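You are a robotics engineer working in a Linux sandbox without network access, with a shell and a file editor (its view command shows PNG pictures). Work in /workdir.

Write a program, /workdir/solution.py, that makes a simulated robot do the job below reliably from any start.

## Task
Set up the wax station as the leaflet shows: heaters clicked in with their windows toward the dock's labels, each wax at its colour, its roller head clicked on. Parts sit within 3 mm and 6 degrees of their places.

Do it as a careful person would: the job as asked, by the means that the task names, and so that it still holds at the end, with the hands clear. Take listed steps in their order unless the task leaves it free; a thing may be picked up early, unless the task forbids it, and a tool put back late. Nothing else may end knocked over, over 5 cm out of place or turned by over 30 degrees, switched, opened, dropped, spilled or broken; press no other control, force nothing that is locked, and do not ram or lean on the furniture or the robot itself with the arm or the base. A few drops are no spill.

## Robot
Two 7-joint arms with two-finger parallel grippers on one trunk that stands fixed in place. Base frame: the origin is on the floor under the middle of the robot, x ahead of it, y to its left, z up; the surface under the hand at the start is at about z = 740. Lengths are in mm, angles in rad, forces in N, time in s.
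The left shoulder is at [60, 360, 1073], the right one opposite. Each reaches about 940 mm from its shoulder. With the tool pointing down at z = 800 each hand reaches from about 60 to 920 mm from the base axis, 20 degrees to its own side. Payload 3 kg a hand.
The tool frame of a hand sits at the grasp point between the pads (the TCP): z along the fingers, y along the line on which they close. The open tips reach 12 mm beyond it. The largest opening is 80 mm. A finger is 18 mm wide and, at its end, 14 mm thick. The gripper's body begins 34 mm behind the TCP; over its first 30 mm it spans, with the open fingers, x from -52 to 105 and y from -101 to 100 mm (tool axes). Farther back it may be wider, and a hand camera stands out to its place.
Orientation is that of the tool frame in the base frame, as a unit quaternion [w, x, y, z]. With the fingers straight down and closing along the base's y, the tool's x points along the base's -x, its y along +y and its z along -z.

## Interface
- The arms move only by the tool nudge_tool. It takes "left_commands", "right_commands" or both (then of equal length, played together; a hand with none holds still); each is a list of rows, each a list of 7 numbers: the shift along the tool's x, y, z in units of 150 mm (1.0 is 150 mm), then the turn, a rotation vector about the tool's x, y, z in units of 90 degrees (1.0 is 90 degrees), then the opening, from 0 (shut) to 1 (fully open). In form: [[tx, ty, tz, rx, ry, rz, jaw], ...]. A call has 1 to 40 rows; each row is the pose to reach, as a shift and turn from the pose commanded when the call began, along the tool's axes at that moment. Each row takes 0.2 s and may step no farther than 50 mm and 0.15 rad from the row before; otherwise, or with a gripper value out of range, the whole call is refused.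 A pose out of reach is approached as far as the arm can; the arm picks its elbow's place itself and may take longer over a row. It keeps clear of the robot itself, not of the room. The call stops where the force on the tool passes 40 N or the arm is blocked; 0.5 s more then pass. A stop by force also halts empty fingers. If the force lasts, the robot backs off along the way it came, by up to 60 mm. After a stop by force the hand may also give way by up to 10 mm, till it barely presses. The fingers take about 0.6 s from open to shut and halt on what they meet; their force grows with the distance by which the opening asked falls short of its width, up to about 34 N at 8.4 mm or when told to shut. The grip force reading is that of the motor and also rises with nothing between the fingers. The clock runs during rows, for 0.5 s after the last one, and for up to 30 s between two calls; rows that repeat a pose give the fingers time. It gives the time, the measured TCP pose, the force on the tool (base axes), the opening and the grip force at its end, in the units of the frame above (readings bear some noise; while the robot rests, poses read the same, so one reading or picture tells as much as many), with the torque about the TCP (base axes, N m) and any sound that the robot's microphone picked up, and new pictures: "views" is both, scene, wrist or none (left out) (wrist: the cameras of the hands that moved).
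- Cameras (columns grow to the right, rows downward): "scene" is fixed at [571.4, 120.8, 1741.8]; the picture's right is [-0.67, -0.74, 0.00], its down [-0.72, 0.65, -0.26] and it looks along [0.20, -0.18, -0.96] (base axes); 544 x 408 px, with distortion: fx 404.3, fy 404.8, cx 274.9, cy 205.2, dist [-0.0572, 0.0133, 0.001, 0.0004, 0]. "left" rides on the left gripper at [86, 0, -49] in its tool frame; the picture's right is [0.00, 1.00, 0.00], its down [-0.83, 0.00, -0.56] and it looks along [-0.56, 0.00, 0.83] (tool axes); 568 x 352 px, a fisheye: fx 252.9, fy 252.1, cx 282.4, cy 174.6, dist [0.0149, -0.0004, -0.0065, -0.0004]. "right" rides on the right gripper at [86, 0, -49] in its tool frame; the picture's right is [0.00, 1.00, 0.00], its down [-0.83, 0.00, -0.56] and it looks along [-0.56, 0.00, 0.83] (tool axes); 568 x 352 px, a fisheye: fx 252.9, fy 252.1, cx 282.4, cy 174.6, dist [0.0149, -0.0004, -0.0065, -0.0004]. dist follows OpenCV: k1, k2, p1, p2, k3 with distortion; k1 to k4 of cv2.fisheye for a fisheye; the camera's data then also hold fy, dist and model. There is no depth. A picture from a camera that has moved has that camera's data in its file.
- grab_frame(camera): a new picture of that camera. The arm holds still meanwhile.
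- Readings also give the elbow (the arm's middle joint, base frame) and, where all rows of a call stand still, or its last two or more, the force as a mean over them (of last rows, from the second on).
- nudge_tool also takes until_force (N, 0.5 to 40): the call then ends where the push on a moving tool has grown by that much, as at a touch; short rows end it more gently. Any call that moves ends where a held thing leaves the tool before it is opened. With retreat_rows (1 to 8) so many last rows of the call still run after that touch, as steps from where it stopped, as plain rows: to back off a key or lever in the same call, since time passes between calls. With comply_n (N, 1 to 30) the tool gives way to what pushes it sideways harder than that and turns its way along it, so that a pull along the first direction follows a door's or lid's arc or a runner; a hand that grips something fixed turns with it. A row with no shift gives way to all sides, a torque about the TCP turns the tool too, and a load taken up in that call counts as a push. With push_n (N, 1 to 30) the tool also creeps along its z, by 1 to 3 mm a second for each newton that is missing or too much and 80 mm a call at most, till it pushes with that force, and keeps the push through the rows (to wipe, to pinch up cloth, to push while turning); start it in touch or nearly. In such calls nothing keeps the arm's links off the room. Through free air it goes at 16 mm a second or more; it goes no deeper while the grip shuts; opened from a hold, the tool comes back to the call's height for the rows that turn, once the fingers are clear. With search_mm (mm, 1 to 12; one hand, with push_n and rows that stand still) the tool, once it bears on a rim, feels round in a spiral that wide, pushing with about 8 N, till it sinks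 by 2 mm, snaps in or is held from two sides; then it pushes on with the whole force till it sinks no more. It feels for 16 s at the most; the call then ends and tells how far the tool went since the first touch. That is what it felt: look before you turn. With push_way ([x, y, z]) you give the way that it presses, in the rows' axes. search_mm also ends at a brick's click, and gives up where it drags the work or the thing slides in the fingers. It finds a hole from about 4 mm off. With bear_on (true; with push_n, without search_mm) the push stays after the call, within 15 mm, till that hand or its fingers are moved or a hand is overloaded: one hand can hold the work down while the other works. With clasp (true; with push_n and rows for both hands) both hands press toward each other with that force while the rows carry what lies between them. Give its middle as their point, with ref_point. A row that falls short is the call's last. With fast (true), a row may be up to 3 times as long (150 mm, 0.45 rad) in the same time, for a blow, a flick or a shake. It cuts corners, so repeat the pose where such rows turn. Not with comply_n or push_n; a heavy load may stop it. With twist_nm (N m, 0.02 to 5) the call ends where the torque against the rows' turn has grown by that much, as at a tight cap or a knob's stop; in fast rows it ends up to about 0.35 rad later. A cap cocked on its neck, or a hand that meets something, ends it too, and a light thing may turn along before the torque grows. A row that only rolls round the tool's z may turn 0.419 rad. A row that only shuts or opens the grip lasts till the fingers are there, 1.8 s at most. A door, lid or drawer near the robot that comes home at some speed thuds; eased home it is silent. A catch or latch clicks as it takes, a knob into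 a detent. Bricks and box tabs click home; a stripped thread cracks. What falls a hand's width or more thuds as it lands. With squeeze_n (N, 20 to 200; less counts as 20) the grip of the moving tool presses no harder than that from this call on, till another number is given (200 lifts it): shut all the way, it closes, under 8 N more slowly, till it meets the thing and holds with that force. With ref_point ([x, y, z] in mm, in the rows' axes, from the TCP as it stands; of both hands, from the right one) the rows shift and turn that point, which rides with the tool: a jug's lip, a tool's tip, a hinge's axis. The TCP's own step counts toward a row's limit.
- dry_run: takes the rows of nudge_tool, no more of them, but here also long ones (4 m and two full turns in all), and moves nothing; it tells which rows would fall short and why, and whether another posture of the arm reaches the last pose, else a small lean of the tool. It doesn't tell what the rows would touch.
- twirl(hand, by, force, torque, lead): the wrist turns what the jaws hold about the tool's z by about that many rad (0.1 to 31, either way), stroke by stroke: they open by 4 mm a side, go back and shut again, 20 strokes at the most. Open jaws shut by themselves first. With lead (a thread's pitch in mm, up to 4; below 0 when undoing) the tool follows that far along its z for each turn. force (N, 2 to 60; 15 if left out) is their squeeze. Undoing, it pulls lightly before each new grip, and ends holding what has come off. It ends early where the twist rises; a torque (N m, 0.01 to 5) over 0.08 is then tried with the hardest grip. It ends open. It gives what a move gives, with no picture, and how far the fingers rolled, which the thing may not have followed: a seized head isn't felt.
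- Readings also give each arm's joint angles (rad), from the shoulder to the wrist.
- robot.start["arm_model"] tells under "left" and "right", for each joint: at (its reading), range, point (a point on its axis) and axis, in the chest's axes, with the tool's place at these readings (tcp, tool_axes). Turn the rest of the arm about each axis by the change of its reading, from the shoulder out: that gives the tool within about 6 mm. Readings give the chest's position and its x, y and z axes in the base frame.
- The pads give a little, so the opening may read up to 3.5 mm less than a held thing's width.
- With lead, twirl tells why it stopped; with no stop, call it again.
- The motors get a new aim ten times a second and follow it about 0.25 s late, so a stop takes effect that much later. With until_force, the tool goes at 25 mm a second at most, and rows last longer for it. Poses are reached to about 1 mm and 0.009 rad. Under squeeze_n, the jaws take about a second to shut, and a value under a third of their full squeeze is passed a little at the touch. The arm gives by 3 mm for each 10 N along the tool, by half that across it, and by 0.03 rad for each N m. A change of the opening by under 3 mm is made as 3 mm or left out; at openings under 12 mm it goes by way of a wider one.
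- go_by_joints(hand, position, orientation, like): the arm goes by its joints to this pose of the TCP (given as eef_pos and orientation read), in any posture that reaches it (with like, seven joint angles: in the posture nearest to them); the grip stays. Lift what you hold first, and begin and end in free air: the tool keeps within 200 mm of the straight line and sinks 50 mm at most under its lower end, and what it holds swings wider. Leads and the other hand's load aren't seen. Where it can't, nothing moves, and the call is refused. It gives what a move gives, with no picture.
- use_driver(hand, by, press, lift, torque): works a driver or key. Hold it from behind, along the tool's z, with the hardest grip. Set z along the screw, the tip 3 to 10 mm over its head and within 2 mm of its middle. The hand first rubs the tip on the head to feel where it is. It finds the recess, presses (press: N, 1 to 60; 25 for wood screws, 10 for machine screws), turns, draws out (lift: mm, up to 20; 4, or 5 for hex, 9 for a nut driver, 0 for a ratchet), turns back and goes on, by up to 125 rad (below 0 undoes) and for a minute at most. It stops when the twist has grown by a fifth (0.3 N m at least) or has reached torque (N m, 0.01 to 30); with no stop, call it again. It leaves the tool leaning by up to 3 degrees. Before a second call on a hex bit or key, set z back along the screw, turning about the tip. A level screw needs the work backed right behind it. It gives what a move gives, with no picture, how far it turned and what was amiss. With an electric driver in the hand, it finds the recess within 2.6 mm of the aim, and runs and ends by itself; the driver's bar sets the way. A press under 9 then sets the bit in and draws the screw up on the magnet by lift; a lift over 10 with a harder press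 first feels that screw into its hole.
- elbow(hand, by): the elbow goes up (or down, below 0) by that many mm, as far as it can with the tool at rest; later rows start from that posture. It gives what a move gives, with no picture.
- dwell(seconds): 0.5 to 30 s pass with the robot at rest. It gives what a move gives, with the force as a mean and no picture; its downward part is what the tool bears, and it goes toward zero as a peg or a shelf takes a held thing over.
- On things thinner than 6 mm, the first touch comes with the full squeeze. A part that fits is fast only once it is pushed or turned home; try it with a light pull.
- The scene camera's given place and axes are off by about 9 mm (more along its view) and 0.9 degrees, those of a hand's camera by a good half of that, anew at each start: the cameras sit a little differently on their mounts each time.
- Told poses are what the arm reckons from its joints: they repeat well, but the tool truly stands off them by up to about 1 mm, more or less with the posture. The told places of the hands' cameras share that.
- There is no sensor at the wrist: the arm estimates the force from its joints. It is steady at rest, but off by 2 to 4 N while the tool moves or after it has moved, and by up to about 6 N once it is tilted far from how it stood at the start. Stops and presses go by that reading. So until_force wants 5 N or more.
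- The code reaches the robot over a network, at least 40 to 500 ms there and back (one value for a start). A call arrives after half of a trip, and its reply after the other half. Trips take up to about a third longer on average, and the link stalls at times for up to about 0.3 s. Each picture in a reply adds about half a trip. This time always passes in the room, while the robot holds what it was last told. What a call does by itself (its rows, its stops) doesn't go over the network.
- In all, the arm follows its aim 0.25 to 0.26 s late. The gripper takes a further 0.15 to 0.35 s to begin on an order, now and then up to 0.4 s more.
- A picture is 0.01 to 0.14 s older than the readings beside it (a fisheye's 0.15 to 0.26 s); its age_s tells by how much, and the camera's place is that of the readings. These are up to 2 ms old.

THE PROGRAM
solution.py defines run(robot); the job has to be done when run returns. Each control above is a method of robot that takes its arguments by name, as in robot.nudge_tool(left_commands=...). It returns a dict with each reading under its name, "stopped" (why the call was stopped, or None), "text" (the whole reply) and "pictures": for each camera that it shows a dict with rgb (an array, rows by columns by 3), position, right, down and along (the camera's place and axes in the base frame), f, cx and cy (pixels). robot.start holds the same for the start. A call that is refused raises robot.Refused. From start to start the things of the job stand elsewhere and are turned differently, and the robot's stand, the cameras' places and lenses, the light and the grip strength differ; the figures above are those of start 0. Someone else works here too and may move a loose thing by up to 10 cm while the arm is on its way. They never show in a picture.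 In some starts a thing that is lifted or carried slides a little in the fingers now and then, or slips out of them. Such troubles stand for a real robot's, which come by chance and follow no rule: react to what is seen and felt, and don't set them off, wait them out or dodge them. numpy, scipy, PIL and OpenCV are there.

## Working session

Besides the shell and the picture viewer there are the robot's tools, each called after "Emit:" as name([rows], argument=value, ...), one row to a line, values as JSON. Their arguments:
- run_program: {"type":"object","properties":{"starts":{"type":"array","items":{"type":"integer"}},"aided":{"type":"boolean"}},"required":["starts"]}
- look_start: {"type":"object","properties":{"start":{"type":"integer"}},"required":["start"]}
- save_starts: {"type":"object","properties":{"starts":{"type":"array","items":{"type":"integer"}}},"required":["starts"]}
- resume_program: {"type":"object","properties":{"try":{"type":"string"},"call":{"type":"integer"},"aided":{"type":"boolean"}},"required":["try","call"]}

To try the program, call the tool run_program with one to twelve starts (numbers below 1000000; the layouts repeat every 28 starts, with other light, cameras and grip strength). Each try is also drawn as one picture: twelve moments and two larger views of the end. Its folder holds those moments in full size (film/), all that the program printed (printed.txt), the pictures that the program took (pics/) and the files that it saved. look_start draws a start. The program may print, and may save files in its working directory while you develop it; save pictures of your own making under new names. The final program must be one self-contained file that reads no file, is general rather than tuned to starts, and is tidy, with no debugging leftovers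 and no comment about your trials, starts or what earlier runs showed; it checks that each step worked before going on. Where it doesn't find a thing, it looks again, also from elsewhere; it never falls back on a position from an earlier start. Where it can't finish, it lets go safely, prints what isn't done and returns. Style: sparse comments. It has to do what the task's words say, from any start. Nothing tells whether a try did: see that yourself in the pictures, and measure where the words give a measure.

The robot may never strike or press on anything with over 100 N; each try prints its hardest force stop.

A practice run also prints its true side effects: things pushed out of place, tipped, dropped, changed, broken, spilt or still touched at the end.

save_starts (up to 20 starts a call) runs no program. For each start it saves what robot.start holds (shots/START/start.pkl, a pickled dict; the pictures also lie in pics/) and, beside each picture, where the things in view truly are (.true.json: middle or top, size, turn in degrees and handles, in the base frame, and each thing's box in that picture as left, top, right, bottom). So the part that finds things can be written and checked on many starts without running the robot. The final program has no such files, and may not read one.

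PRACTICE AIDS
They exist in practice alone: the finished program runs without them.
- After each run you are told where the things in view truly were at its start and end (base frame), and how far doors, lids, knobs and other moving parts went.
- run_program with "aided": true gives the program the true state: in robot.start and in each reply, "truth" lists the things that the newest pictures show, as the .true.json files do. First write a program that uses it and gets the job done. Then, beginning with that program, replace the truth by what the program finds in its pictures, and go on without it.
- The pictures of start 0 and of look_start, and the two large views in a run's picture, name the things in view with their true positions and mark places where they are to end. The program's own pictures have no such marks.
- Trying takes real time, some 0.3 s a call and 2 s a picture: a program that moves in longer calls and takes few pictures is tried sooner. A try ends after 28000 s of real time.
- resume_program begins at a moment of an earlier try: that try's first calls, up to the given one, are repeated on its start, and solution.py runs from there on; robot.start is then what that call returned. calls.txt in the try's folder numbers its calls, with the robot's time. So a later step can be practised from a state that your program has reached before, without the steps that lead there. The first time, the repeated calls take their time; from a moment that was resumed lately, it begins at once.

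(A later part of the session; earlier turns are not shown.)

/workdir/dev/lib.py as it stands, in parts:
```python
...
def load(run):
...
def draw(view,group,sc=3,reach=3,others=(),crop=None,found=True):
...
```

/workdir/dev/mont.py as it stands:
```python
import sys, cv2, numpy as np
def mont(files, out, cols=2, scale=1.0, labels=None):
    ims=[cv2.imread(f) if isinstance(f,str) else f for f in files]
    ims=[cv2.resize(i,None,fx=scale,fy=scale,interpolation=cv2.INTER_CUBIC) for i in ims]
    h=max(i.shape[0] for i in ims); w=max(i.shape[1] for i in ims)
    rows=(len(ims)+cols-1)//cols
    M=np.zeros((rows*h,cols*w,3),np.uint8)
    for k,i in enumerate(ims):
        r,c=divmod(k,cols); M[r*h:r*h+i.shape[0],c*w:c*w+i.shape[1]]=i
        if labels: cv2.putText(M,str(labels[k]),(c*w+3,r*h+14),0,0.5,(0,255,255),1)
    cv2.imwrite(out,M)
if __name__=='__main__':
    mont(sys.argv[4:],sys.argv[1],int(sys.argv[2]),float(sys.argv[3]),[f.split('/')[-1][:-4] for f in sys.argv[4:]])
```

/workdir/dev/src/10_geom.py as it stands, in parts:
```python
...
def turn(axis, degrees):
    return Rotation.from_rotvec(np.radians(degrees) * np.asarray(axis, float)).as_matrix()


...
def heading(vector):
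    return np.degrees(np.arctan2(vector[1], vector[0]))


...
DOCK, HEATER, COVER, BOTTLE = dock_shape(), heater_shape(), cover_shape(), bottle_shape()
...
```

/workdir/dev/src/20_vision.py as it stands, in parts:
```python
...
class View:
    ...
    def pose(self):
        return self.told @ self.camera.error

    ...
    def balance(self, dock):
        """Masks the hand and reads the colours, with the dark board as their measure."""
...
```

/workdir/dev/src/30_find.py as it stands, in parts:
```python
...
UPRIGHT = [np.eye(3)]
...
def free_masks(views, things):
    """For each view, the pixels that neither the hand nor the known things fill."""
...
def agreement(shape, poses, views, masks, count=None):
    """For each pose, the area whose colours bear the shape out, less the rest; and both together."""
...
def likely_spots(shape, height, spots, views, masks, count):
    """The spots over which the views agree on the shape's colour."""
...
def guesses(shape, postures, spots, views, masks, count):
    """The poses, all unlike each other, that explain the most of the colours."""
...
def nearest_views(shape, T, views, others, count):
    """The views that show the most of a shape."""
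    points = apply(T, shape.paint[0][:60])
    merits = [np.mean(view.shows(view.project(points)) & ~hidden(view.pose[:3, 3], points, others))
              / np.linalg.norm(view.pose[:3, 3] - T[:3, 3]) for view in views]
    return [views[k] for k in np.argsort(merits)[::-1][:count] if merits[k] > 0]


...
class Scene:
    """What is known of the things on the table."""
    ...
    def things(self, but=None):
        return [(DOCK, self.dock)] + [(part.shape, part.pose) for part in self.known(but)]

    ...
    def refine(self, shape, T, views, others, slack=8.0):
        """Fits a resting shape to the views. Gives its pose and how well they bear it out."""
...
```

Emit:
run_program(starts=[280,282,285,291])

```text
start 280: the program ran to its end; ended at 792 s after 485 calls; force stops 0; side effects: none; picture: runs/020_start280/film.png
truly, at the start (base frame, mm): wax heater dock middle [853.0, -26.0, 766.0], turned -90.0 degrees; honey wax cartridge middle [785.0, -313.0, 806.0], turned -58.0 degrees; clear roller cover middle [733.0, 84.0, 772.0], turned -86.0 degrees; rose wax cartridge middle [854.0, -288.0, 806.0], turned -86.0 degrees; clear roller cover middle [733.0, -16.0, 772.0], turned -93.0 degrees; aloe wax cartridge middle [698.0, -422.0, 752.0], turned -173.0 degrees; clear roller cover middle [716.0, -98.0, 772.0], turned -154.0 degrees; after wax oil bottle middle [668.0, -186.0, 804.0], turned -90.0 degrees; roll-on heater middle [673.0, 229.0, 798.0], turned -82.0 degrees; yellow roller head middle [653.0, 14.0, 762.0], turned -85.0 degrees; roll-on heater middle [763.0, 217.0, 798.0], turned -95.0 degrees; pink roller head middle [653.0, -76.0, 762.0], turned -98.0 degrees; roll-on heater middle [853.0, 229.0, 798.0], turned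 -87.0 degrees; green roller head middle [653.0, 104.0, 762.0], turned -90.0 degrees; wax station board middle [768.0, -26.0, 744.0], turned -90.0 degrees; scrap tray middle [885.0, -425.0, 752.0], turned -90.0 degrees
truly, at the end (base frame, mm): wax heater dock middle [853.0, -26.0, 766.0], turned -90.0 degrees; honey wax cartridge middle [858.0, 79.0, 832.0], turned 90.0 degrees; clear roller cover middle [858.0, 79.0, 890.0], turned -90.0 degrees; rose wax cartridge middle [858.0, 4.0, 832.0], turned -91.0 degrees; clear roller cover middle [858.0, -71.0, 890.0], turned -90.0 degrees; aloe wax cartridge middle [858.0, -71.0, 832.0], turned -90.0 degrees; clear roller cover middle [858.0, 5.0, 890.0], turned -91.0 degrees; after wax oil bottle middle [858.0, -141.0, 822.0], turned -90.0 degrees; roll-on heater middle [858.0, -71.0, 816.0], turned -90.0 degrees; yellow roller head middle [858.0, 79.0, 896.0], turned -90.0 degrees; roll-on heater middle [858.0, 79.0, 816.0], turned -90.0 degrees; pink roller head middle [858.0, 4.0, 896.0], turned -91.0 degrees; roll-on heater middle [858.0, 4.0, 816.0], turned -90.0 degrees; green roller head middle [858.0, -71.0, 896.0], turned -90.0 degrees; scrap tray middle [885.0, -425.0, 752.0], turned -90.0 degrees
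SETBACK the heater slipped out

start 282: the program ran to its end; ended at 858 s after 529 calls; force stops 0; side effects: none; picture: runs/020_start282/film.png
truly, at the start (base frame, mm): wax heater dock middle [855.0, -3.0, 766.0], turned -89.0 degrees; honey wax cartridge middle [741.0, -281.0, 806.0], turned 91.0 degrees; clear roller cover middle [733.0, 105.0, 772.0], turned -85.0 degrees; rose wax cartridge middle [861.0, -265.0, 806.0], turned -85.0 degrees; clear roller cover middle [738.0, -31.0, 772.0], turned -149.0 degrees; aloe wax cartridge middle [667.0, -283.0, 806.0], turned 35.0 degrees; clear roller cover middle [753.0, -103.0, 772.0], turned -96.0 degrees; after wax oil bottle middle [674.0, -166.0, 804.0], turned -89.0 degrees; roll-on heater middle [670.0, 249.0, 798.0], turned -81.0 degrees; yellow roller head middle [654.0, 33.0, 762.0], turned -84.0 degrees; roll-on heater middle [760.0, 238.0, 798.0], turned -94.0 degrees; pink roller head middle [656.0, -57.0, 762.0], turned -97.0 degrees; roll-on heater middle [850.0, 252.0, 798.0], turned -86.0 degrees; green roller head middle [653.0, 123.0, 762.0], turned -89.0 degrees; wax station board middle [770.0, -4.0, 744.0], turned -89.0 degrees
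truly, at the end (base frame, mm): wax heater dock middle [855.0, -3.0, 766.0], turned -89.0 degrees; honey wax cartridge middle [858.0, 102.0, 832.0], turned -90.0 degrees; clear roller cover middle [858.0, 103.0, 890.0], turned -90.0 degrees; rose wax cartridge middle [860.0, 28.0, 832.0], turned -88.0 degrees; clear roller cover middle [860.0, 29.0, 890.0], turned -88.0 degrees; aloe wax cartridge middle [861.0, -47.0, 832.0], turned 91.0 degrees; clear roller cover middle [861.0, -47.0, 890.0], turned -89.0 degrees; after wax oil bottle middle [862.0, -117.0, 822.0], turned -89.0 degrees; roll-on heater middle [861.0, -48.0, 816.0], turned -89.0 degrees; yellow roller head middle [858.0, 102.0, 896.0], turned -89.0 degrees; roll-on heater middle [858.0, 102.0, 816.0], turned -89.0 degrees; pink roller head middle [860.0, 28.0, 896.0], turned -89.0 degrees; roll-on heater middle [860.0, 27.0, 816.0], turned -88.0 degrees; green roller head middle [861.0, -47.0, 896.0], turned -89.0 degrees; scrap tray middle [885.0, -425.0, 752.0], turned -90.0 degrees
SETBACK the heater didn't go in
SETBACK things aren't where they were

start 285: the program ran to its end; ended at 737 s after 428 calls; force stops 0; side effects: none; picture: runs/020_start285/film.png
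truly, at the start (base frame, mm): wax heater dock middle [855.0, -30.0, 766.0], turned -90.0 degrees; honey wax cartridge middle [774.0, -323.0, 806.0], turned -41.0 degrees; clear roller cover middle [735.0, 80.0, 772.0], turned -86.0 degrees; rose wax cartridge middle [855.0, -292.0, 806.0], turned -86.0 degrees; clear roller cover middle [735.0, -20.0, 772.0], turned -93.0 degrees; aloe wax cartridge middle [675.0, -280.0, 806.0], turned -81.0 degrees; clear roller cover middle [733.0, -104.0, 772.0], turned 64.0 degrees; after wax oil bottle middle [670.0, -190.0, 804.0], turned -90.0 degrees; roll-on heater middle [675.0, 225.0, 798.0], turned -82.0 degrees; yellow roller head middle [655.0, 10.0, 762.0], turned -85.0 degrees; roll-on heater middle [765.0, 213.0, 798.0], turned -95.0 degrees; pink roller head middle [655.0, -80.0, 762.0], turned -98.0 degrees; roll-on heater middle [855.0, 225.0, 798.0], turned -87.0 degrees; green roller head middle [655.0, 100.0, 762.0], turned -90.0 degrees; wax station board middle [770.0, -30.0, 744.0], turned -90.0 degrees
truly, at the end (base frame, mm): wax heater dock middle [855.0, -30.0, 766.0], turned -90.0 degrees; honey wax cartridge middle [860.0, 75.0, 832.0], turned -91.0 degrees; clear roller cover middle [860.0, 76.0, 890.0], turned -91.0 degrees; rose wax cartridge middle [860.0, 1.0, 832.0], turned -90.0 degrees; clear roller cover middle [859.0, 1.0, 890.0], turned -90.0 degrees; aloe wax cartridge middle [860.0, -75.0, 832.0], turned -90.0 degrees; clear roller cover middle [861.0, -75.0, 890.0], turned 90.0 degrees; after wax oil bottle middle [859.0, -145.0, 822.0], turned 90.0 degrees; roll-on heater middle [860.0, -75.0, 816.0], turned -90.0 degrees; yellow roller head middle [860.0, 75.0, 896.0], turned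 -91.0 degrees; roll-on heater middle [860.0, 75.0, 816.0], turned -90.0 degrees; pink roller head middle [859.0, 1.0, 896.0], turned -91.0 degrees; roll-on heater middle [860.0, 0.0, 816.0], turned -90.0 degrees; green roller head middle [861.0, -74.0, 897.0], turned -91.0 degrees; scrap tray middle [885.0, -425.0, 752.0], turned -90.0 degrees

start 291: the program ran to its end; ended at 695 s after 409 calls; force stops 1, the hardest at 75 N; side effects: none; picture: runs/020_start291/film.png
truly, at the start (base frame, mm): wax heater dock middle [848.0, -45.0, 766.0], turned -89.0 degrees; honey wax cartridge middle [726.0, -410.0, 798.0], turned -36.0 degrees; clear roller cover middle [727.0, 63.0, 772.0], turned -85.0 degrees; rose wax cartridge middle [851.0, -307.0, 806.0], turned -85.0 degrees; clear roller cover middle [728.0, -52.0, 772.0], turned 148.0 degrees; aloe wax cartridge middle [657.0, -458.0, 765.0], turned 93.0 degrees; clear roller cover middle [729.0, -137.0, 772.0], turned -82.0 degrees; after wax oil bottle middle [665.0, -207.0, 804.0], turned -89.0 degrees; roll-on heater middle [665.0, 208.0, 798.0], turned -81.0 degrees; yellow roller head middle [647.0, -7.0, 762.0], turned -84.0 degrees; roll-on heater middle [755.0, 197.0, 798.0], turned -94.0 degrees; pink roller head middle [648.0, -97.0, 762.0], turned -97.0 degrees; roll-on heater middle [845.0, 210.0, 798.0], turned -86.0 degrees; green roller head middle [646.0, 83.0, 762.0], turned -89.0 degrees; wax station board middle [763.0, -46.0, 744.0], turned -89.0 degrees
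truly, at the end (base frame, mm): wax heater dock middle [848.0, -45.0, 766.0], turned -89.0 degrees; honey wax cartridge middle [726.0, -410.0, 798.0], turned -36.0 degrees; clear roller cover middle [852.0, -91.0, 890.0], turned -89.0 degrees; rose wax cartridge middle [851.0, -307.0, 806.0], turned -85.0 degrees; clear roller cover middle [728.0, -51.0, 772.0], turned 148.0 degrees; aloe wax cartridge middle [853.0, -90.0, 832.0], turned -89.0 degrees; clear roller cover middle [729.0, -136.0, 772.0], turned -82.0 degrees; after wax oil bottle middle [854.0, -160.0, 822.0], turned 91.0 degrees; roll-on heater middle [597.0, 198.0, 766.0], turned -82.0 degrees; yellow roller head middle [647.0, -7.0, 762.0], turned -84.0 degrees; roll-on heater middle [853.0, -90.0, 816.0], turned -89.0 degrees; pink roller head middle [648.0, -97.0, 762.0], turned -97.0 degrees; roll-on heater middle [849.0, 212.0, 798.0], turned -86.0 degrees; green roller head middle [853.0, -90.0, 896.0], turned -89.0 degrees; scrap tray middle [885.0, -475.0, 752.0], turned -90.0 degrees
SETBACK the left arm was stopped: stopped in row 1 (left hand): the force on the tool passed its limit at 75 N (the readings are from after the stop); the commanded pose is now the measured one
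SETBACK in putting back there is no room to put the heater down
SETBACK outside a move no way was found to bring a heater to its seat
SETBACK outside a move no way was found to bring a heater to its seat
SETBACK outside a move no way was found to bring a heater to its seat
SETBACK outside a move no way was found to bring a heater to its seat
SETBACK outside a move no way was found to bring a heater to its seat
SETBACK outside a move no way was found to bring a heater to its seat
SETBACK outside a move no way was found to bring a heater to its seat
SETBACK outside a move no way was found to bring a heater to its seat
SETBACK outside a move no way was found to bring a heater to its seat
SETBACK outside a move no way was found to bring a heater to its seat
SETBACK outside a move no way was found to bring a heater to its seat
SETBACK outside a move no way was found to bring a heater to its seat
SETBACK outside a move no way was found to bring a heater to its seat
SETBACK outside a move no way was found to bring a heater to its seat
SETBACK outside a move no way was found to bring a heater to its seat
SETBACK outside a move no way was found to bring a heater to its seat
SETBACK outside a move no way was found to bring a heater to its seat
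SETBACK outside a move no way was found to bring a heater to its seat
SETBACK outside a move no way was found to bring a heater to its seat
SETBACK outside a move no way was found to bring a heater to its seat
SETBACK the aloe wax slipped out
Not done: the heater at the yellow label isn't in place.
Not done: the heater at the pink label isn't in place.
Not done: the wax at the yellow label isn't in place.
Not done: the wax at the pink label isn't in place.
Not done: the head at the yellow label isn't in place.
Not done: the head at the pink label isn't in place.
Not done: the cover at the yellow label isn't in place.
Not done: the cover at the pink label isn't in place.
```

```bash
cd /workdir; cat > dev/lg <<'E'
#!/bin/bash
grep -v '\[shot' /workdir/runs/$1*/fine.txt | sed "s/'push_way': \[[^]]*\]//; s/stopped in row \([0-9]*\) ([a-z]* hand): /STOP\1 /; s/the force on the tool changed by as much.*/force/; s/; the commanded pose.*//; s/\[ */[/g; s/  */ /g; s/^ \([lr] \)/    \1/" | cut -c1-${2:-190}
E
dev/lg 020_start291 230 | awk '/===== heater yellow/{f=1} f{print; n++} n>52{exit}'
```

```text
===== heater yellow
 CHECKPOINT 249
SETBACK outside a move no way was found to bring a heater to its seat
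 CHECKPOINT 250
SETBACK outside a move no way was found to bring a heater to its seat
 CHECKPOINT 251
SETBACK outside a move no way was found to bring a heater to its seat
 CHECKPOINT 252
SETBACK outside a move no way was found to bring a heater to its seat
 CHECKPOINT 253
SETBACK outside a move no way was found to bring a heater to its seat
 CHECKPOINT 254
SETBACK outside a move no way was found to bring a heater to its seat
 CHECKPOINT 255
SETBACK outside a move no way was found to bring a heater to its seat
 CHECKPOINT 256
SETBACK outside a move no way was found to bring a heater to its seat
 CHECKPOINT 257
SETBACK outside a move no way was found to bring a heater to its seat
 CHECKPOINT 258
SETBACK outside a move no way was found to bring a heater to its seat
===== heater pink
 CHECKPOINT 259
SETBACK outside a move no way was found to bring a heater to its seat
 CHECKPOINT 260
SETBACK outside a move no way was found to bring a heater to its seat
 CHECKPOINT 261
SETBACK outside a move no way was found to bring a heater to its seat
 CHECKPOINT 262
SETBACK outside a move no way was found to bring a heater to its seat
 CHECKPOINT 263
SETBACK outside a move no way was found to bring a heater to its seat
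 CHECKPOINT 264
SETBACK outside a move no way was found to bring a heater to its seat
 CHECKPOINT 265
SETBACK outside a move no way was found to bring a heater to its seat
 CHECKPOINT 266
SETBACK outside a move no way was found to bring a heater to its seat
 CHECKPOINT 267
SETBACK outside a move no way was found to bring a heater to its seat
 CHECKPOINT 268
SETBACK outside a move no way was found to bring a heater to its seat
===== wax yellow
===== wax pink
===== wax green
 CHECKPOINT 269
plan aloe wax right c2.2 az 97 t 46^ L610 -> az 30 t 45v L414 h101 to [651.7 -329.1 748.4]
    r 20 {} jaw 36 -> [752.3 -294.2 922.8] off [-1.8 0.4 0.2] 0.3 F [-1.1 1.8 -0.6] op 36.7 q [-0.2 0.5 0.3 1.9 0.5 0.5 -1.2] 483.9 
    r 19 {} jaw 36 -> [656. -499.6 923.4] off [-0.1 0.3 0.8] 0.5 F [-0.8 2.2 -0.3] op 36.7 q [-0.4 0.6 -0.1 1.6 0.7 1.4 0.8] 488.3 
 before grip aloe wax 0.91 moved [1.4 0.5 -1.5] at [655.8 -456.4 764.6] yaw 156 tilt 92
    r 3 {} jaw 36 -> [659.5 -499.4 820.4] off [1.3 -0.1 0.5] 0.6 F [-0.7 0. -0.1] op 36.7 q [-0.4 0.8 -0. 1.6 0.7 1.3 0.7] 489.9 
 before grip aloe wax 0.94 moved [1. -0.5 0.7] at [656.5 -457. 766.1] yaw 168 tilt 91
    r 1 {} jaw 36 -> [658.4 -500.2 819.1] off [-0.3 -0.3 -0.8] 0.3 F [-0.8 1. -0.2] op 36.7 q [-0.4 0.8 -0. 1.6 0.7 1.3 0.7] 490.9 
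```

View /workdir/runs/020_start291/film.png

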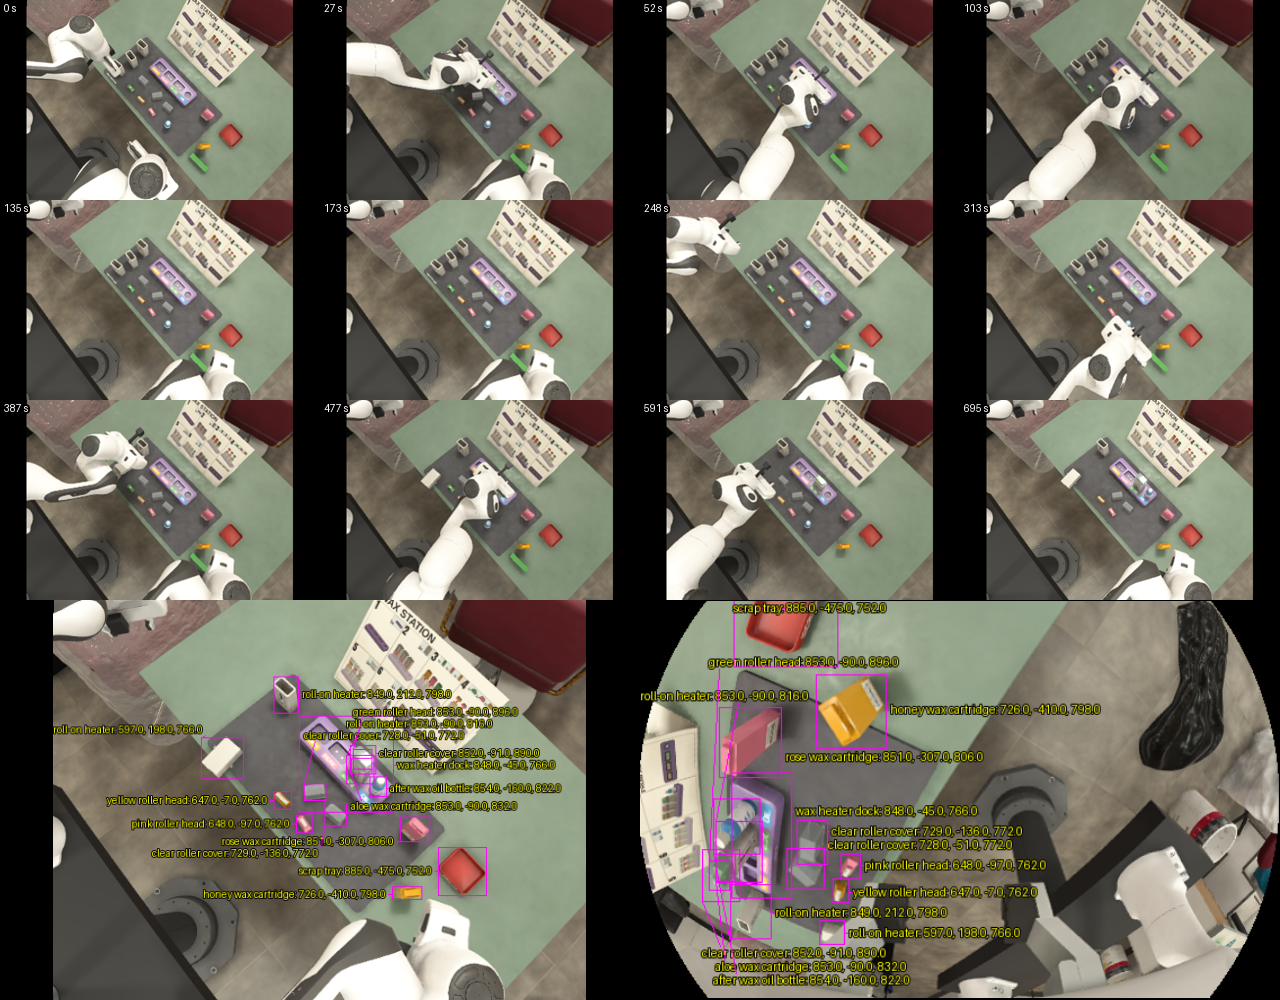

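```bash
cd /workdir; for r in runs/020*; do echo $r $(ls -lt --time-style=+%T $r/pics | awk 'NR==2{print $6} END{print $6}') $(ls $r/pics | wc -l); ls -l --time-style=+%T $r/film.png $r/solution.py $r/state_*|awk '{print $6}' | sort | sed -n '1p;2p;$p'; done;  dev/lg 020_start291 200 | awk '/===== heater yellow/{exit} /^(dock|search)/{print} /===== heater green/{f=1} f&&!/^    /{print}' | head -70
```

```text
runs/020_start280 00:00:00 00:00:00 206
00:00:00
15:15:04
15:28:10
runs/020_start282 00:00:00 00:00:00 218
00:00:00
15:15:03
15:28:50
runs/020_start285 00:00:00 00:00:00 166
00:00:00
15:15:05
15:27:07
runs/020_start291 00:00:00 00:00:00 232
00:00:00
15:15:05
15:24:39
dock [846.9 -45.6 750.5] -89.58048500783974 16 [array([0.5, -3.2, 7.1, -0. , -0. , 0. ]), array([1.9, 1.9, -9.9, 0. , 0. , 0. ])]
dock [847.6 -45.6 748.4] -89.57832654478923 16 [array([0.6, -4. , 9.1, -0. , -0. , 0. ]), array([1.7, 1. , -8. , 0. , 0. , 0. ])]
search scrap tray 0.68 at [883.2 -474.9 752.4] yaw 90 tilt 0
search honey wax 0.72 at [724.7 -409.7 798.4] yaw -37 tilt 0
search rose wax 0.81 at [849.4 -307.6 806.4] yaw 94 tilt 0
search aloe wax 0.54 at [654. -457. 767.] yaw 172 tilt 91
search oil bottle 0.58 at [663.4 -206.3 804.4] yaw -90 tilt 0
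search heater 0.24 at [669. 208.3 798.4] yaw 110 tilt 0
search heater 0.24 at [669. 208.3 798.4] yaw 110 tilt 0
search heater 0.24 at [669. 208.3 798.4] yaw 110 tilt 0
search yellow roller head 0.63 at [647.4 -8.6 762.3] yaw 95 tilt 0
search pink roller head 0.56 at [647.6 -95.6 762.3] yaw 83 tilt 0
search green roller head 0.55 at [646.7 81.5 762.3] yaw 90 tilt 0
search cover 0.66 at [727.9 -135.3 772.4] yaw 97 tilt 0
search cover 0.65 at [726.8 62.6 772.4] yaw 94 tilt 0
search cover 0.65 at [727.7 -51.8 772.4] yaw -32 tilt 0
===== heater green
 CHECKPOINT 44
search heater 0.22 at [662.8 223.8 798.4] yaw -82 tilt 0
search heater 0.22 at [662.8 223.8 798.4] yaw -82 tilt 0
search heater 0.22 at [662.8 223.8 798.4] yaw -82 tilt 0
search heater 0.22 at [662.8 223.8 798.4] yaw -82 tilt 0
search heater 0.22 at [662.8 223.8 798.4] yaw -82 tilt 0
search heater 0.22 at [662.8 223.8 798.4] yaw -82 tilt 0
search heater 0.28 at [849.2 207.7 798.4] yaw 80 tilt 0
search heater 0.28 at [849.2 207.7 798.4] yaw 80 tilt 0
search heater 0.28 at [849.2 207.7 798.4] yaw 80 tilt 0
search heater 0.28 at [849.2 207.7 798.4] yaw 80 tilt 0
search heater 0.28 at [849.2 207.7 798.4] yaw 80 tilt 0
search heater 0.28 at [849.2 207.7 798.4] yaw 80 tilt 0
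search heater 0.17 at [853.1 207.5 798.4] yaw 70 tilt 0
search heater 0.17 at [853.1 207.5 798.4] yaw 70 tilt 0
search heater 0.17 at [853.1 207.5 798.4] yaw 70 tilt 0
search heater 0.17 at [853.1 207.5 798.4] yaw 70 tilt 0
search heater 0.17 at [853.1 207.5 798.4] yaw 70 tilt 0
search heater 0.17 at [853.1 207.5 798.4] yaw 70 tilt 0
search heater 0.18 at [662. 229.4 778.7] yaw 113 tilt 94
search heater 0.18 at [662. 229.4 778.7] yaw 113 tilt 94
search heater 0.18 at [662. 229.4 778.7] yaw 113 tilt 94
search heater 0.18 at [662. 229.4 778.7] yaw 113 tilt 94
search heater 0.16 at [665.7 228. 780. ] yaw 56 tilt 92
search heater 0.16 at [665.7 228. 780. ] yaw 56 tilt 92
search heater 0.16 at [665.7 228. 780. ] yaw 56 tilt 92
search heater 0.16 at [665.7 228. 780. ] yaw 56 tilt 92
search heater 0.18 at [661.2 229.4 778. ] yaw 104 tilt 95
search heater 0.18 at [661.2 229.4 778. ] yaw 104 tilt 95
search heater 0.18 at [661.2 229.4 778. ] yaw 104 tilt 95
search heater 0.18 at [661.2 229.4 778. ] yaw 104 tilt 95
search heater 0.29 at [849.4 207.3 798.4] yaw 79 tilt 0
search heater 0.29 at [849.4 207.3 798.4] yaw 79 tilt 0
search heater 0.21 at [662.3 224.7 798.4] yaw -80 tilt 0
search heater 0.21 at [662.3 224.7 798.4] yaw -80 tilt 0
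search heater 0.56 at [845. 207.5 798.4] yaw -87 tilt 0
search heater 0.56 at [845. 207.5 798.4] yaw -87 tilt 0
plan heater left c1.1 az 3 t 15^ L666 -> az 20 t 15^ L574 h85 to [735.9 177.6 748.4]
 before grip heater 0.75 moved [-0.2 2. 0. ] at [844.8 209.4 798.4] yaw -87 tilt 0
 before grip heater 0.52 moved [0.1 0.3 0. ] at [844.9 209.7 798.4] yaw -87 tilt 0
SETBACK the left arm was stopped: STOP1 the force on the tool passed its limit at 75 N (the readings are from after the stop)
 in hand heater 0.35 7 change [3.3 -0.2 2.7] [0.2 -11. -0.2] at [841.8 207.1 814. ] yaw -86 tilt 11
SETBACK in putting back there is no room to put the heater down
 CHECKPOINT 196
search heater 0.43 at [697.5 197.1 778.7] yaw -90 tilt 81
search heater 0.43 at [697.5 197.1 778.7] yaw -90 tilt 81
plan heater left c2.5 az -1 t 46^ L463 -> az-160 t 35v L677 h85 to [691.8 199.2 748.4]
 before grip heater 0.69 moved [-4.7 1.3 -7.7] at [696.6 197.7 783.8] yaw -90 tilt 66
 before grip heater 0.74 moved [0.1 -2. -0.7] at [697.1 196.4 784. ] yaw -90 tilt 65
 in hand heater 0.84 1 change [-1.4 -0.1 -0.6] [0.4 2.1 -0.1] at [692. 199.3 813.4] yaw -69 tilt 3
 CHECKPOINT 221
plan heater right c0.0 az 20 t 40^ L659 -> az 0 t 40^ L649 h103 SEAT
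 before grip heater 0.89 moved [-1.9 1.1 0. ] at [689.8 200.3 798.4] yaw -70 tilt 0
```

```bash
cd /workdir; cat >> dev/lib.py <<'E'
def load_state(run):
    S,cams,V,T=load(run)
    f=sorted(glob.glob(f'/workdir/runs/{run}/state_*.pk'),key=lambda s:int(s.split('_')[-1][:-3]))[0]
    st=pickle.load(open(f,'rb')); cams['left'].error,cams['right'].error=st['cams']
    for v in V.values(): v.balance(st['site'])
    return V,st
def cmap(v):
    pal=np.array([(0,255,0),(180,105,255),(0,0,255),(0,220,255),(255,80,0),(200,0,140),(255,255,255),(120,120,60),(0,0,0)],np.float32)
    return np.clip(v.colours@pal,0,255).astype(np.uint8)*(v.mask[...,None]>0)
E
cat > /tmp/h.py <<'E'
exec(open('/workdir/dev/lib.py').read())
V,st=load_state('020_start291')
rows=[]
for i in (1,3,6,7):
    v=V[i]; print(i,v.grey)
    rows.append(np.hstack([v.rgb[...,::-1].astype(np.uint8),cmap(v)]))
cv2.imwrite('/tmp/h.png',np.vstack(rows))
E
python3 /tmp/h.py
```

```text
1 [104.42  99.78  97.74]
3 [111.29 105.01 104.11]
6 [89.42 85.99 84.1 ]
7 [84.91 81.46 79.36]
```

View /tmp/h.png

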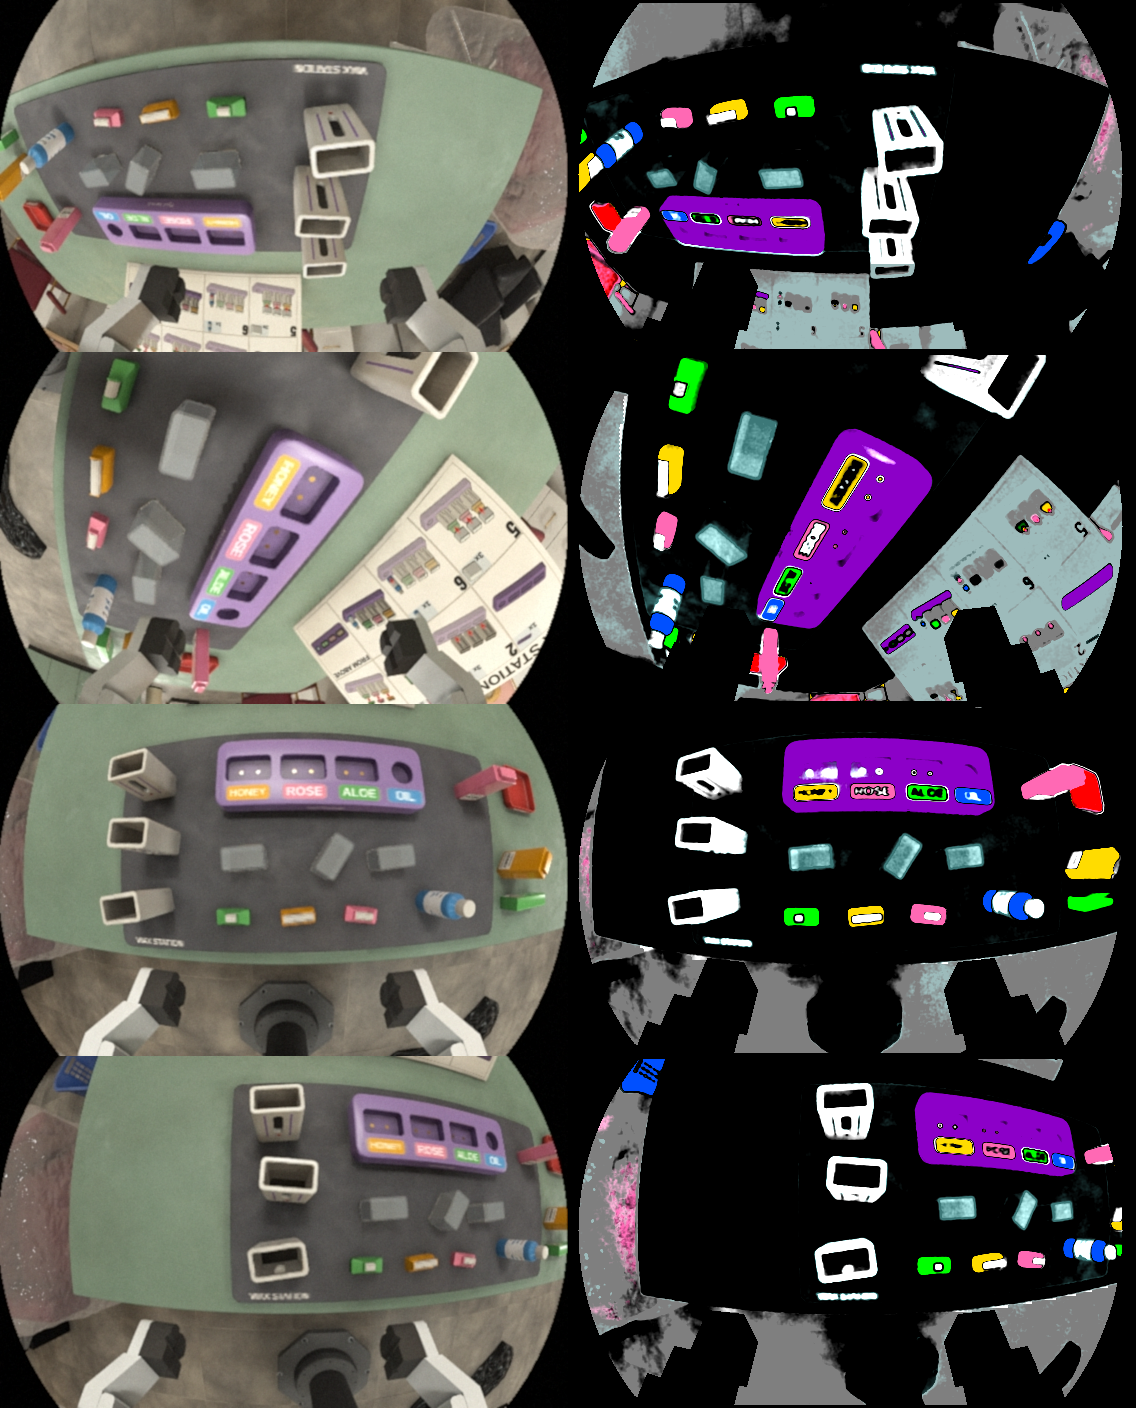

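```bash
cd /workdir; cat > /tmp/h.py <<'E'
exec(open('/workdir/dev/lib.py').read())
V,st=load_state('020_start291')
views=[V[i] for i in range(1,17)]
sc=Scene(st['site'])
for p,d in zip(sc.parts,st['parts']): p.__dict__.update(d)
others=sc.things()[:6]
masks,spots=free_masks(views,others),sc.spots(5)
print(likely_spots(HEATER,100,spots,views,masks,160)[::8,:2].round().tolist())
for g in guesses(HEATER,UPRIGHT,spots,views,masks,6):
    T,s=sc.refine(HEATER,g,views,others); print(g[:2,3],heading(g[:3,0]),agreement(HEATER,g[None],views,masks),'->',T[:2,3],heading(T[:3,0]),s)
ims=[]
for c,y in (((665,208),-81),((755,197),-94),((845,210),-86)):
    g=pose(turn(Z,y),(*c,748.4))
    T,s=sc.refine(HEATER,g,views,others); print('true',c,agreement(HEATER,g[None],views,masks),T[:2,3],heading(T[:3,0]),s)
    ims.append(np.hstack([draw(v,[(HEATER,g)],2,crop=(250,250)) for v in nearest_views(HEATER,g,views,others,5)]))
cv2.imwrite('/tmp/h.png',np.vstack(ims))
E
python3 /tmp/h.py
```

```text
[[681.0, 183.0], [681.0, 193.0], [741.0, 179.0], [771.0, 184.0], [846.0, 179.0], [675.0, 238.0], [651.0, 198.0], [741.0, 209.0], [831.0, 194.0], [656.0, 188.0], [861.0, 184.0], [831.0, 179.0], [771.0, 174.0], [676.0, 218.0], [841.0, 234.0], [835.0, 239.0], [746.0, 189.0], [861.0, 209.0], [746.0, 229.0], [771.0, 219.0]]
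[675.67 213.12] 59.99999999999999 (array([0.4]), array([1.55])) -> [674.09 210.42] 68.17561292676982 0.1467861667482864
[860.59 224.48] 168.0 (array([0.41]), array([2.48])) -> [856.32 216.68] 169.46171689463316 0.11614626269331317
[675.67 213.12] 132.0 (array([0.4]), array([1.82])) -> [669.   208.32] 110.00027967934814 0.24402700410332218
[860.7  209.48] 36.0 (array([0.32]), array([2.08])) -> [857.9  207.51] 42.40213176364717 0.12051803308862642
[770.74 203.82] 132.0 (array([0.39]), array([2.19])) -> [765.44 199.57] 124.32802513092041 0.12104150682896468
[770.77 198.82] 24.0 (array([0.36]), array([1.92])) -> [767.07 195.33] 44.348537612845995 0.12927034507373952
true (665, 208) (array([1.02]), array([1.52])) [665.37 206.96] -81.21072619939589 0.6757440806304522
true (755, 197) (array([1.13]), array([1.81])) [755.68 195.81] -94.52810872493126 0.6419980861397079
true (845, 210) (array([0.88]), array([2.02])) [845.8  208.86] -86.51916721588609 0.5014665110233831
```

View /tmp/h.png

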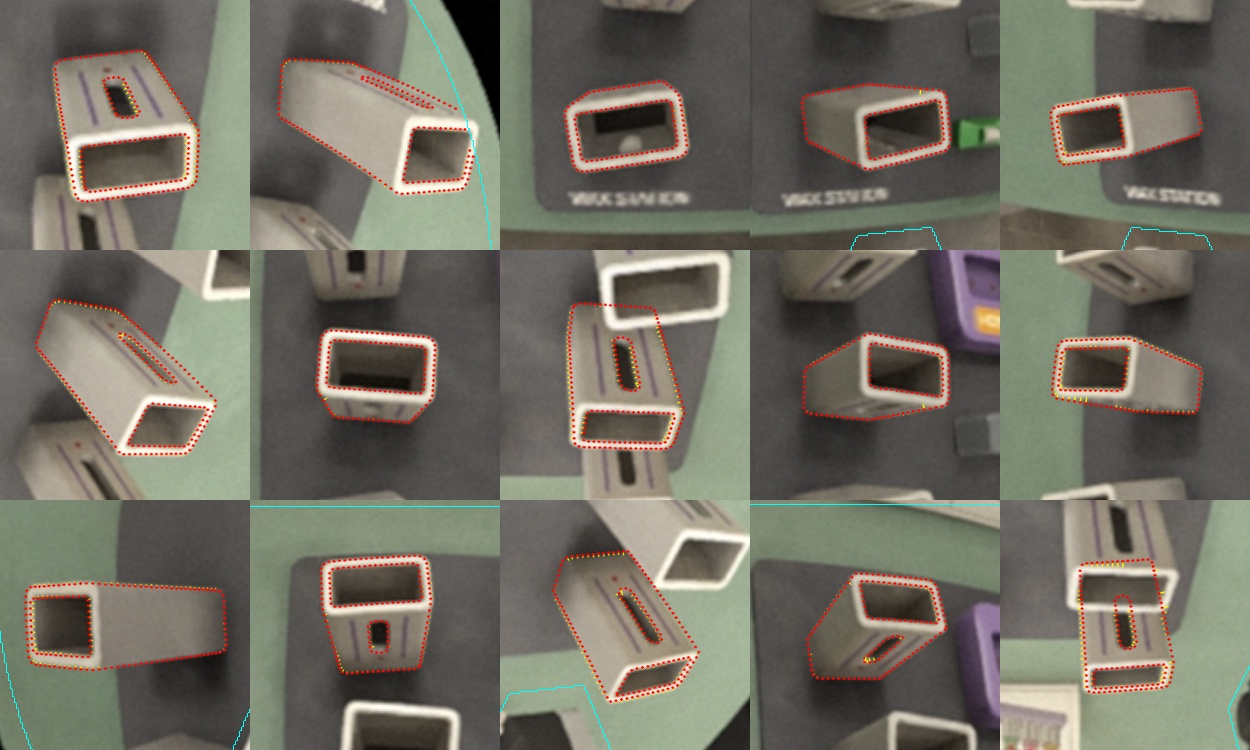

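```bash
cd /workdir; dev/lg 020_start291 200 | grep -B9 -A14 -m1 'SETBACK the left arm was' ; echo; dev/lg 020_start291 200 | grep -B4 -A8 'slipped out' | cut -c1-170;
```

```text
    l 1 {} jaw 72 -> [844.6 209.1 875.9] off [-0.2 -0.3 0.5] 0.3 F [-1.1 0.9 -2.7] op 72.0 q [0.6 1. -0.6 1.2 0.6 0.8 -3.1] 356.8 
 before grip heater 0.52 moved [0.1 0.3 0. ] at [844.9 209.7 798.4] yaw -87 tilt 0
    l 1 {} jaw 72 -> [845.2 210.1 874.8] off [0.3 0.4 -0.6] 0.3 F [-2.6 -0.3 -2.8] op 72.0 q [0.6 1. -0.6 1.2 0.6 0.8 -3.1] 357.9 
    l 9 {'until_force': 8} jaw 72 -> [845. 209. 833.9] off [0.1 -0.7 0.5] 0.4 F [0.2 -0.6 -3.5] op 72.0 q [0.6 1.1 -0.6 1.2 0.6 0.7 -3.1] 360.4 
    l 3 {'squeeze_n': 200} jaw 0 -> [845.3 209.4 834.1] off [0.3 0.4 0.2] 0.0 F [0.4 1.2 -3.8] op 60.0 q [0.6 1.1 -0.6 1.2 0.6 0.7 -3.1] 362.5 
    l 7 {} jaw 0 -> [844.5 209.3 883.6] off [-0.8 -0.1 -0.5] 0.0 F [-1.3 2.1 -5.1] op 60.0 q [0.6 1. -0.6 1.2 0.6 0.8 -3.1] 364.6 
    l 6 {} jaw 0 -> [737.1 177. 896.1] off [1.2 -0.6 -0.5] 0.4 F [-1.7 0.8 -5.6] op 60.0 q [1. 0.8 -0.8 1.7 0.6 0.7 -2.8] 367.2 
    l 2 {} jaw 0 -> [743.1 176.5 869.3] off [7.2 -1.1 20.9] 1.4 F [11.3 -2.7 30.3] op 60.2 q [0.9 0.8 -0.7 1.7 0.6 0.6 -2.8] 368.2 
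    l 1 {} jaw 0 -> [743.4 175.7 867.9] off [7.5 -1.9 19.5] 1.4 F [1.2 -0.2 -2.4] op 60.7 q [0.9 0.8 -0.7 1.7 0.6 0.6 -2.8] 369.1 STOP1 the force on the tool passed its limit at 75 N (the readings are
SETBACK the left arm was stopped: STOP1 the force on the tool passed its limit at 75 N (the readings are from after the stop)
    l 7 {} jaw 0 -> [844.6 206.6 895.7] off [-0.4 -0.9 -1.2] 0.1 F [-0.9 -0.3 -4.4] op 60.7 q [0.6 1. -0.6 1.2 0.5 0.8 -3.1] 371.8 
    l 2 {} jaw 0 -> [844.6 207.5 850.2] off [-0.4 0. 1.8] 0.1 F [-1.3 0.8 -3.4] op 60.7 q [0.6 1. -0.6 1.2 0.6 0.8 -3.1] 372.8 
 in hand heater 0.35 7 change [3.3 -0.2 2.7] [0.2 -11. -0.2] at [841.8 207.1 814. ] yaw -86 tilt 11
    l 2 {} jaw 0 -> [841.1 207.7 847.4] off [0.2 0.7 -2. ] 0.3 F [1.2 0.3 -3.3] op 60.7 q [0.6 1. -0.5 1.4 0.6 0.4 -3.2] 374.9 
    l 1 {} jaw 0 -> [840.6 207.4 849.4] off [-0.3 0.4 -0. ] 0.2 F [-0.9 1.1 -3. ] op 60.7 q [0.6 1. -0.5 1.4 0.6 0.4 -3.2] 375.7 
    l 5 {'until_force': 6} jaw 0 -> [841. 207.8 826.4] off [0.1 0.8 -0. ] 0.3 F [-1.2 -0.2 -5.3] op 60.7 q [0.6 1. -0.5 1.4 0.6 0.4 -3.2] 377.4 
SETBACK in putting back there is no room to put the heater down
    l 16 {'until_force': 6} jaw 0 -> [841.3 208.4 820.3] off [0.3 0.6 71.9] 0.1 F [0.1 1.2 -2.9] op 60.5 q [0.6 1. -0.5 1.4 0.6 0.4 -3.2] 378.7 STOP3 force
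    l 3 {} jaw 72 -> [840.9 207.7 820.3] off [-0.4 -0.7 0. ] 0.2 F [-0.2 1.3 -2.4] op 72.5 q [0.6 1. -0.5 1.4 0.6 0.4 -3.2] 380.3 
    l 3 {} jaw 72 -> [840.3 207.6 860.6] off [-0.6 -0.1 0.3] 0.0 F [-0.1 0.7 -2.9] op 72.5 q [0.6 1. -0.5 1.4 0.6 0.4 -3.2] 381.5 
 CHECKPOINT 196
    l 7 {} jaw 72 -> [756.1 288.3 998.9] off [1. -0.1 0.5] 0.4 F [-0.2 0. -3.3] op 72.5 q [0.8 0.4 -0.6 2. 0.6 0.2 -3.4] 384.8 
    l 5 {} jaw 72 -> [757.1 127.7 998.2] off [0.8 -0.7 -0.2] 0.4 F [-0.3 0.1 -2.4] op 72.5 q [1.1 0.6 -0.8 1.8 0.4 0.3 -3. ] 386.6 
    l 4 {} jaw 72 -> [805.9 207.9 968.2] off [0.2 -0.8 -0.2] 0.5 F [-1.8 -1.2 -4.5] op 72.5 q [0.8 0.7 -0.6 1.7 0.6 0.3 -3.3] 388.2 

    r 1 {} jaw 61 -> [651.4 -327.6 891.5] off [0.3 0. 0.1] 0.4 F [-2.9 0.1 -1.1] op 61.4 q [1.2 0.7 -1.1 2.2 -0.1 0.4 -1.6] 516.9 
    r 8 {'until_force': 8} jaw 61 -> [651. -328.1 852.5] off [-0.1 -0.5 0.1] 0.5 F [-2.7 -0.1 0.1] op 61.4 q [1.2 0.8 -1. 2.2 -0.1 0.3 -1.6] 519.1 
    r 3 {'squeeze_n': 200} jaw 0 -> [650.9 -328.1 852.7] off [-0.1 0. 0.2] 0.1 F [-2.8 0.1 0.2] op 49.4 q [1.2 0.8 -1. 2.2 -0.1 0.3 -1.6] 520.7 
    r 7 {} jaw 0 -> [650.8 -328.3 891.4] off [-0.1 -0.2 -11.3] 0.1 F [-2.7 0.5 -0.4] op 16.3 q [1.2 0.7 -1.1 2.2 -0.1 0.4 -1.7] 522.2 STOP6 the held thing left the tool
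SETBACK the aloe wax slipped out
    r 3 {} jaw 28 -> [650.9 -328.3 891.4] off [0.1 0. 0. ] 0.2 F [-3.2 -0.4 0.1] op 28.1 q [1.2 0.7 -1.1 2.2 -0.1 0.4 -1.7] 523.8 
    r 3 {} jaw 28 -> [650.4 -328.3 931.5] off [-0.5 0. 0.1] 0.2 F [-2. -0.5 -1.1] op 28.1 q [1.3 0.7 -1.2 2.2 -0.2 0.4 -1.7] 525.0 
 CHECKPOINT 299
    r 12 {} jaw 28 -> [588.6 -249.8 997.4] off [-0.3 -0.4 -1. ] 0.3 F [-2.6 -1.3 -0.5] op 28.1 q [2.2 0.1 -2.1 2.6 -0.4 0. -2.6] 529.0 
    r 11 {} jaw 28 -> [619.7 -460.6 1049.4] off [-0.3 -0.6 -0.6] 0.6 F [0. 1. -0.3] op 28.1 q [2.3 -0.1 -2.4 2. -0.1 1. -2.2] 532.1 
 unwound right [-0.1 0.1 -0. 2. -0. 1. -2.3] 
    r 11 {} jaw 28 -> [590.5 -408.9 998.4] off [-0. 0.5 -0. ] 0.0 F [-2. -0.5 0. ] op 28.1 q [0.1 -0.1 -0.1 2.6 0.5 0. -3.7] 539.6 
    r 4 {} jaw 28 -> [640. -329.7 968.6] off [0.3 -0.8 0.2] 0.4 F [-2.3 0.1 -0.8] op 28.1 q [0.3 0.1 -0.2 2.5 -0. -0. -3. ] 541.3 
```

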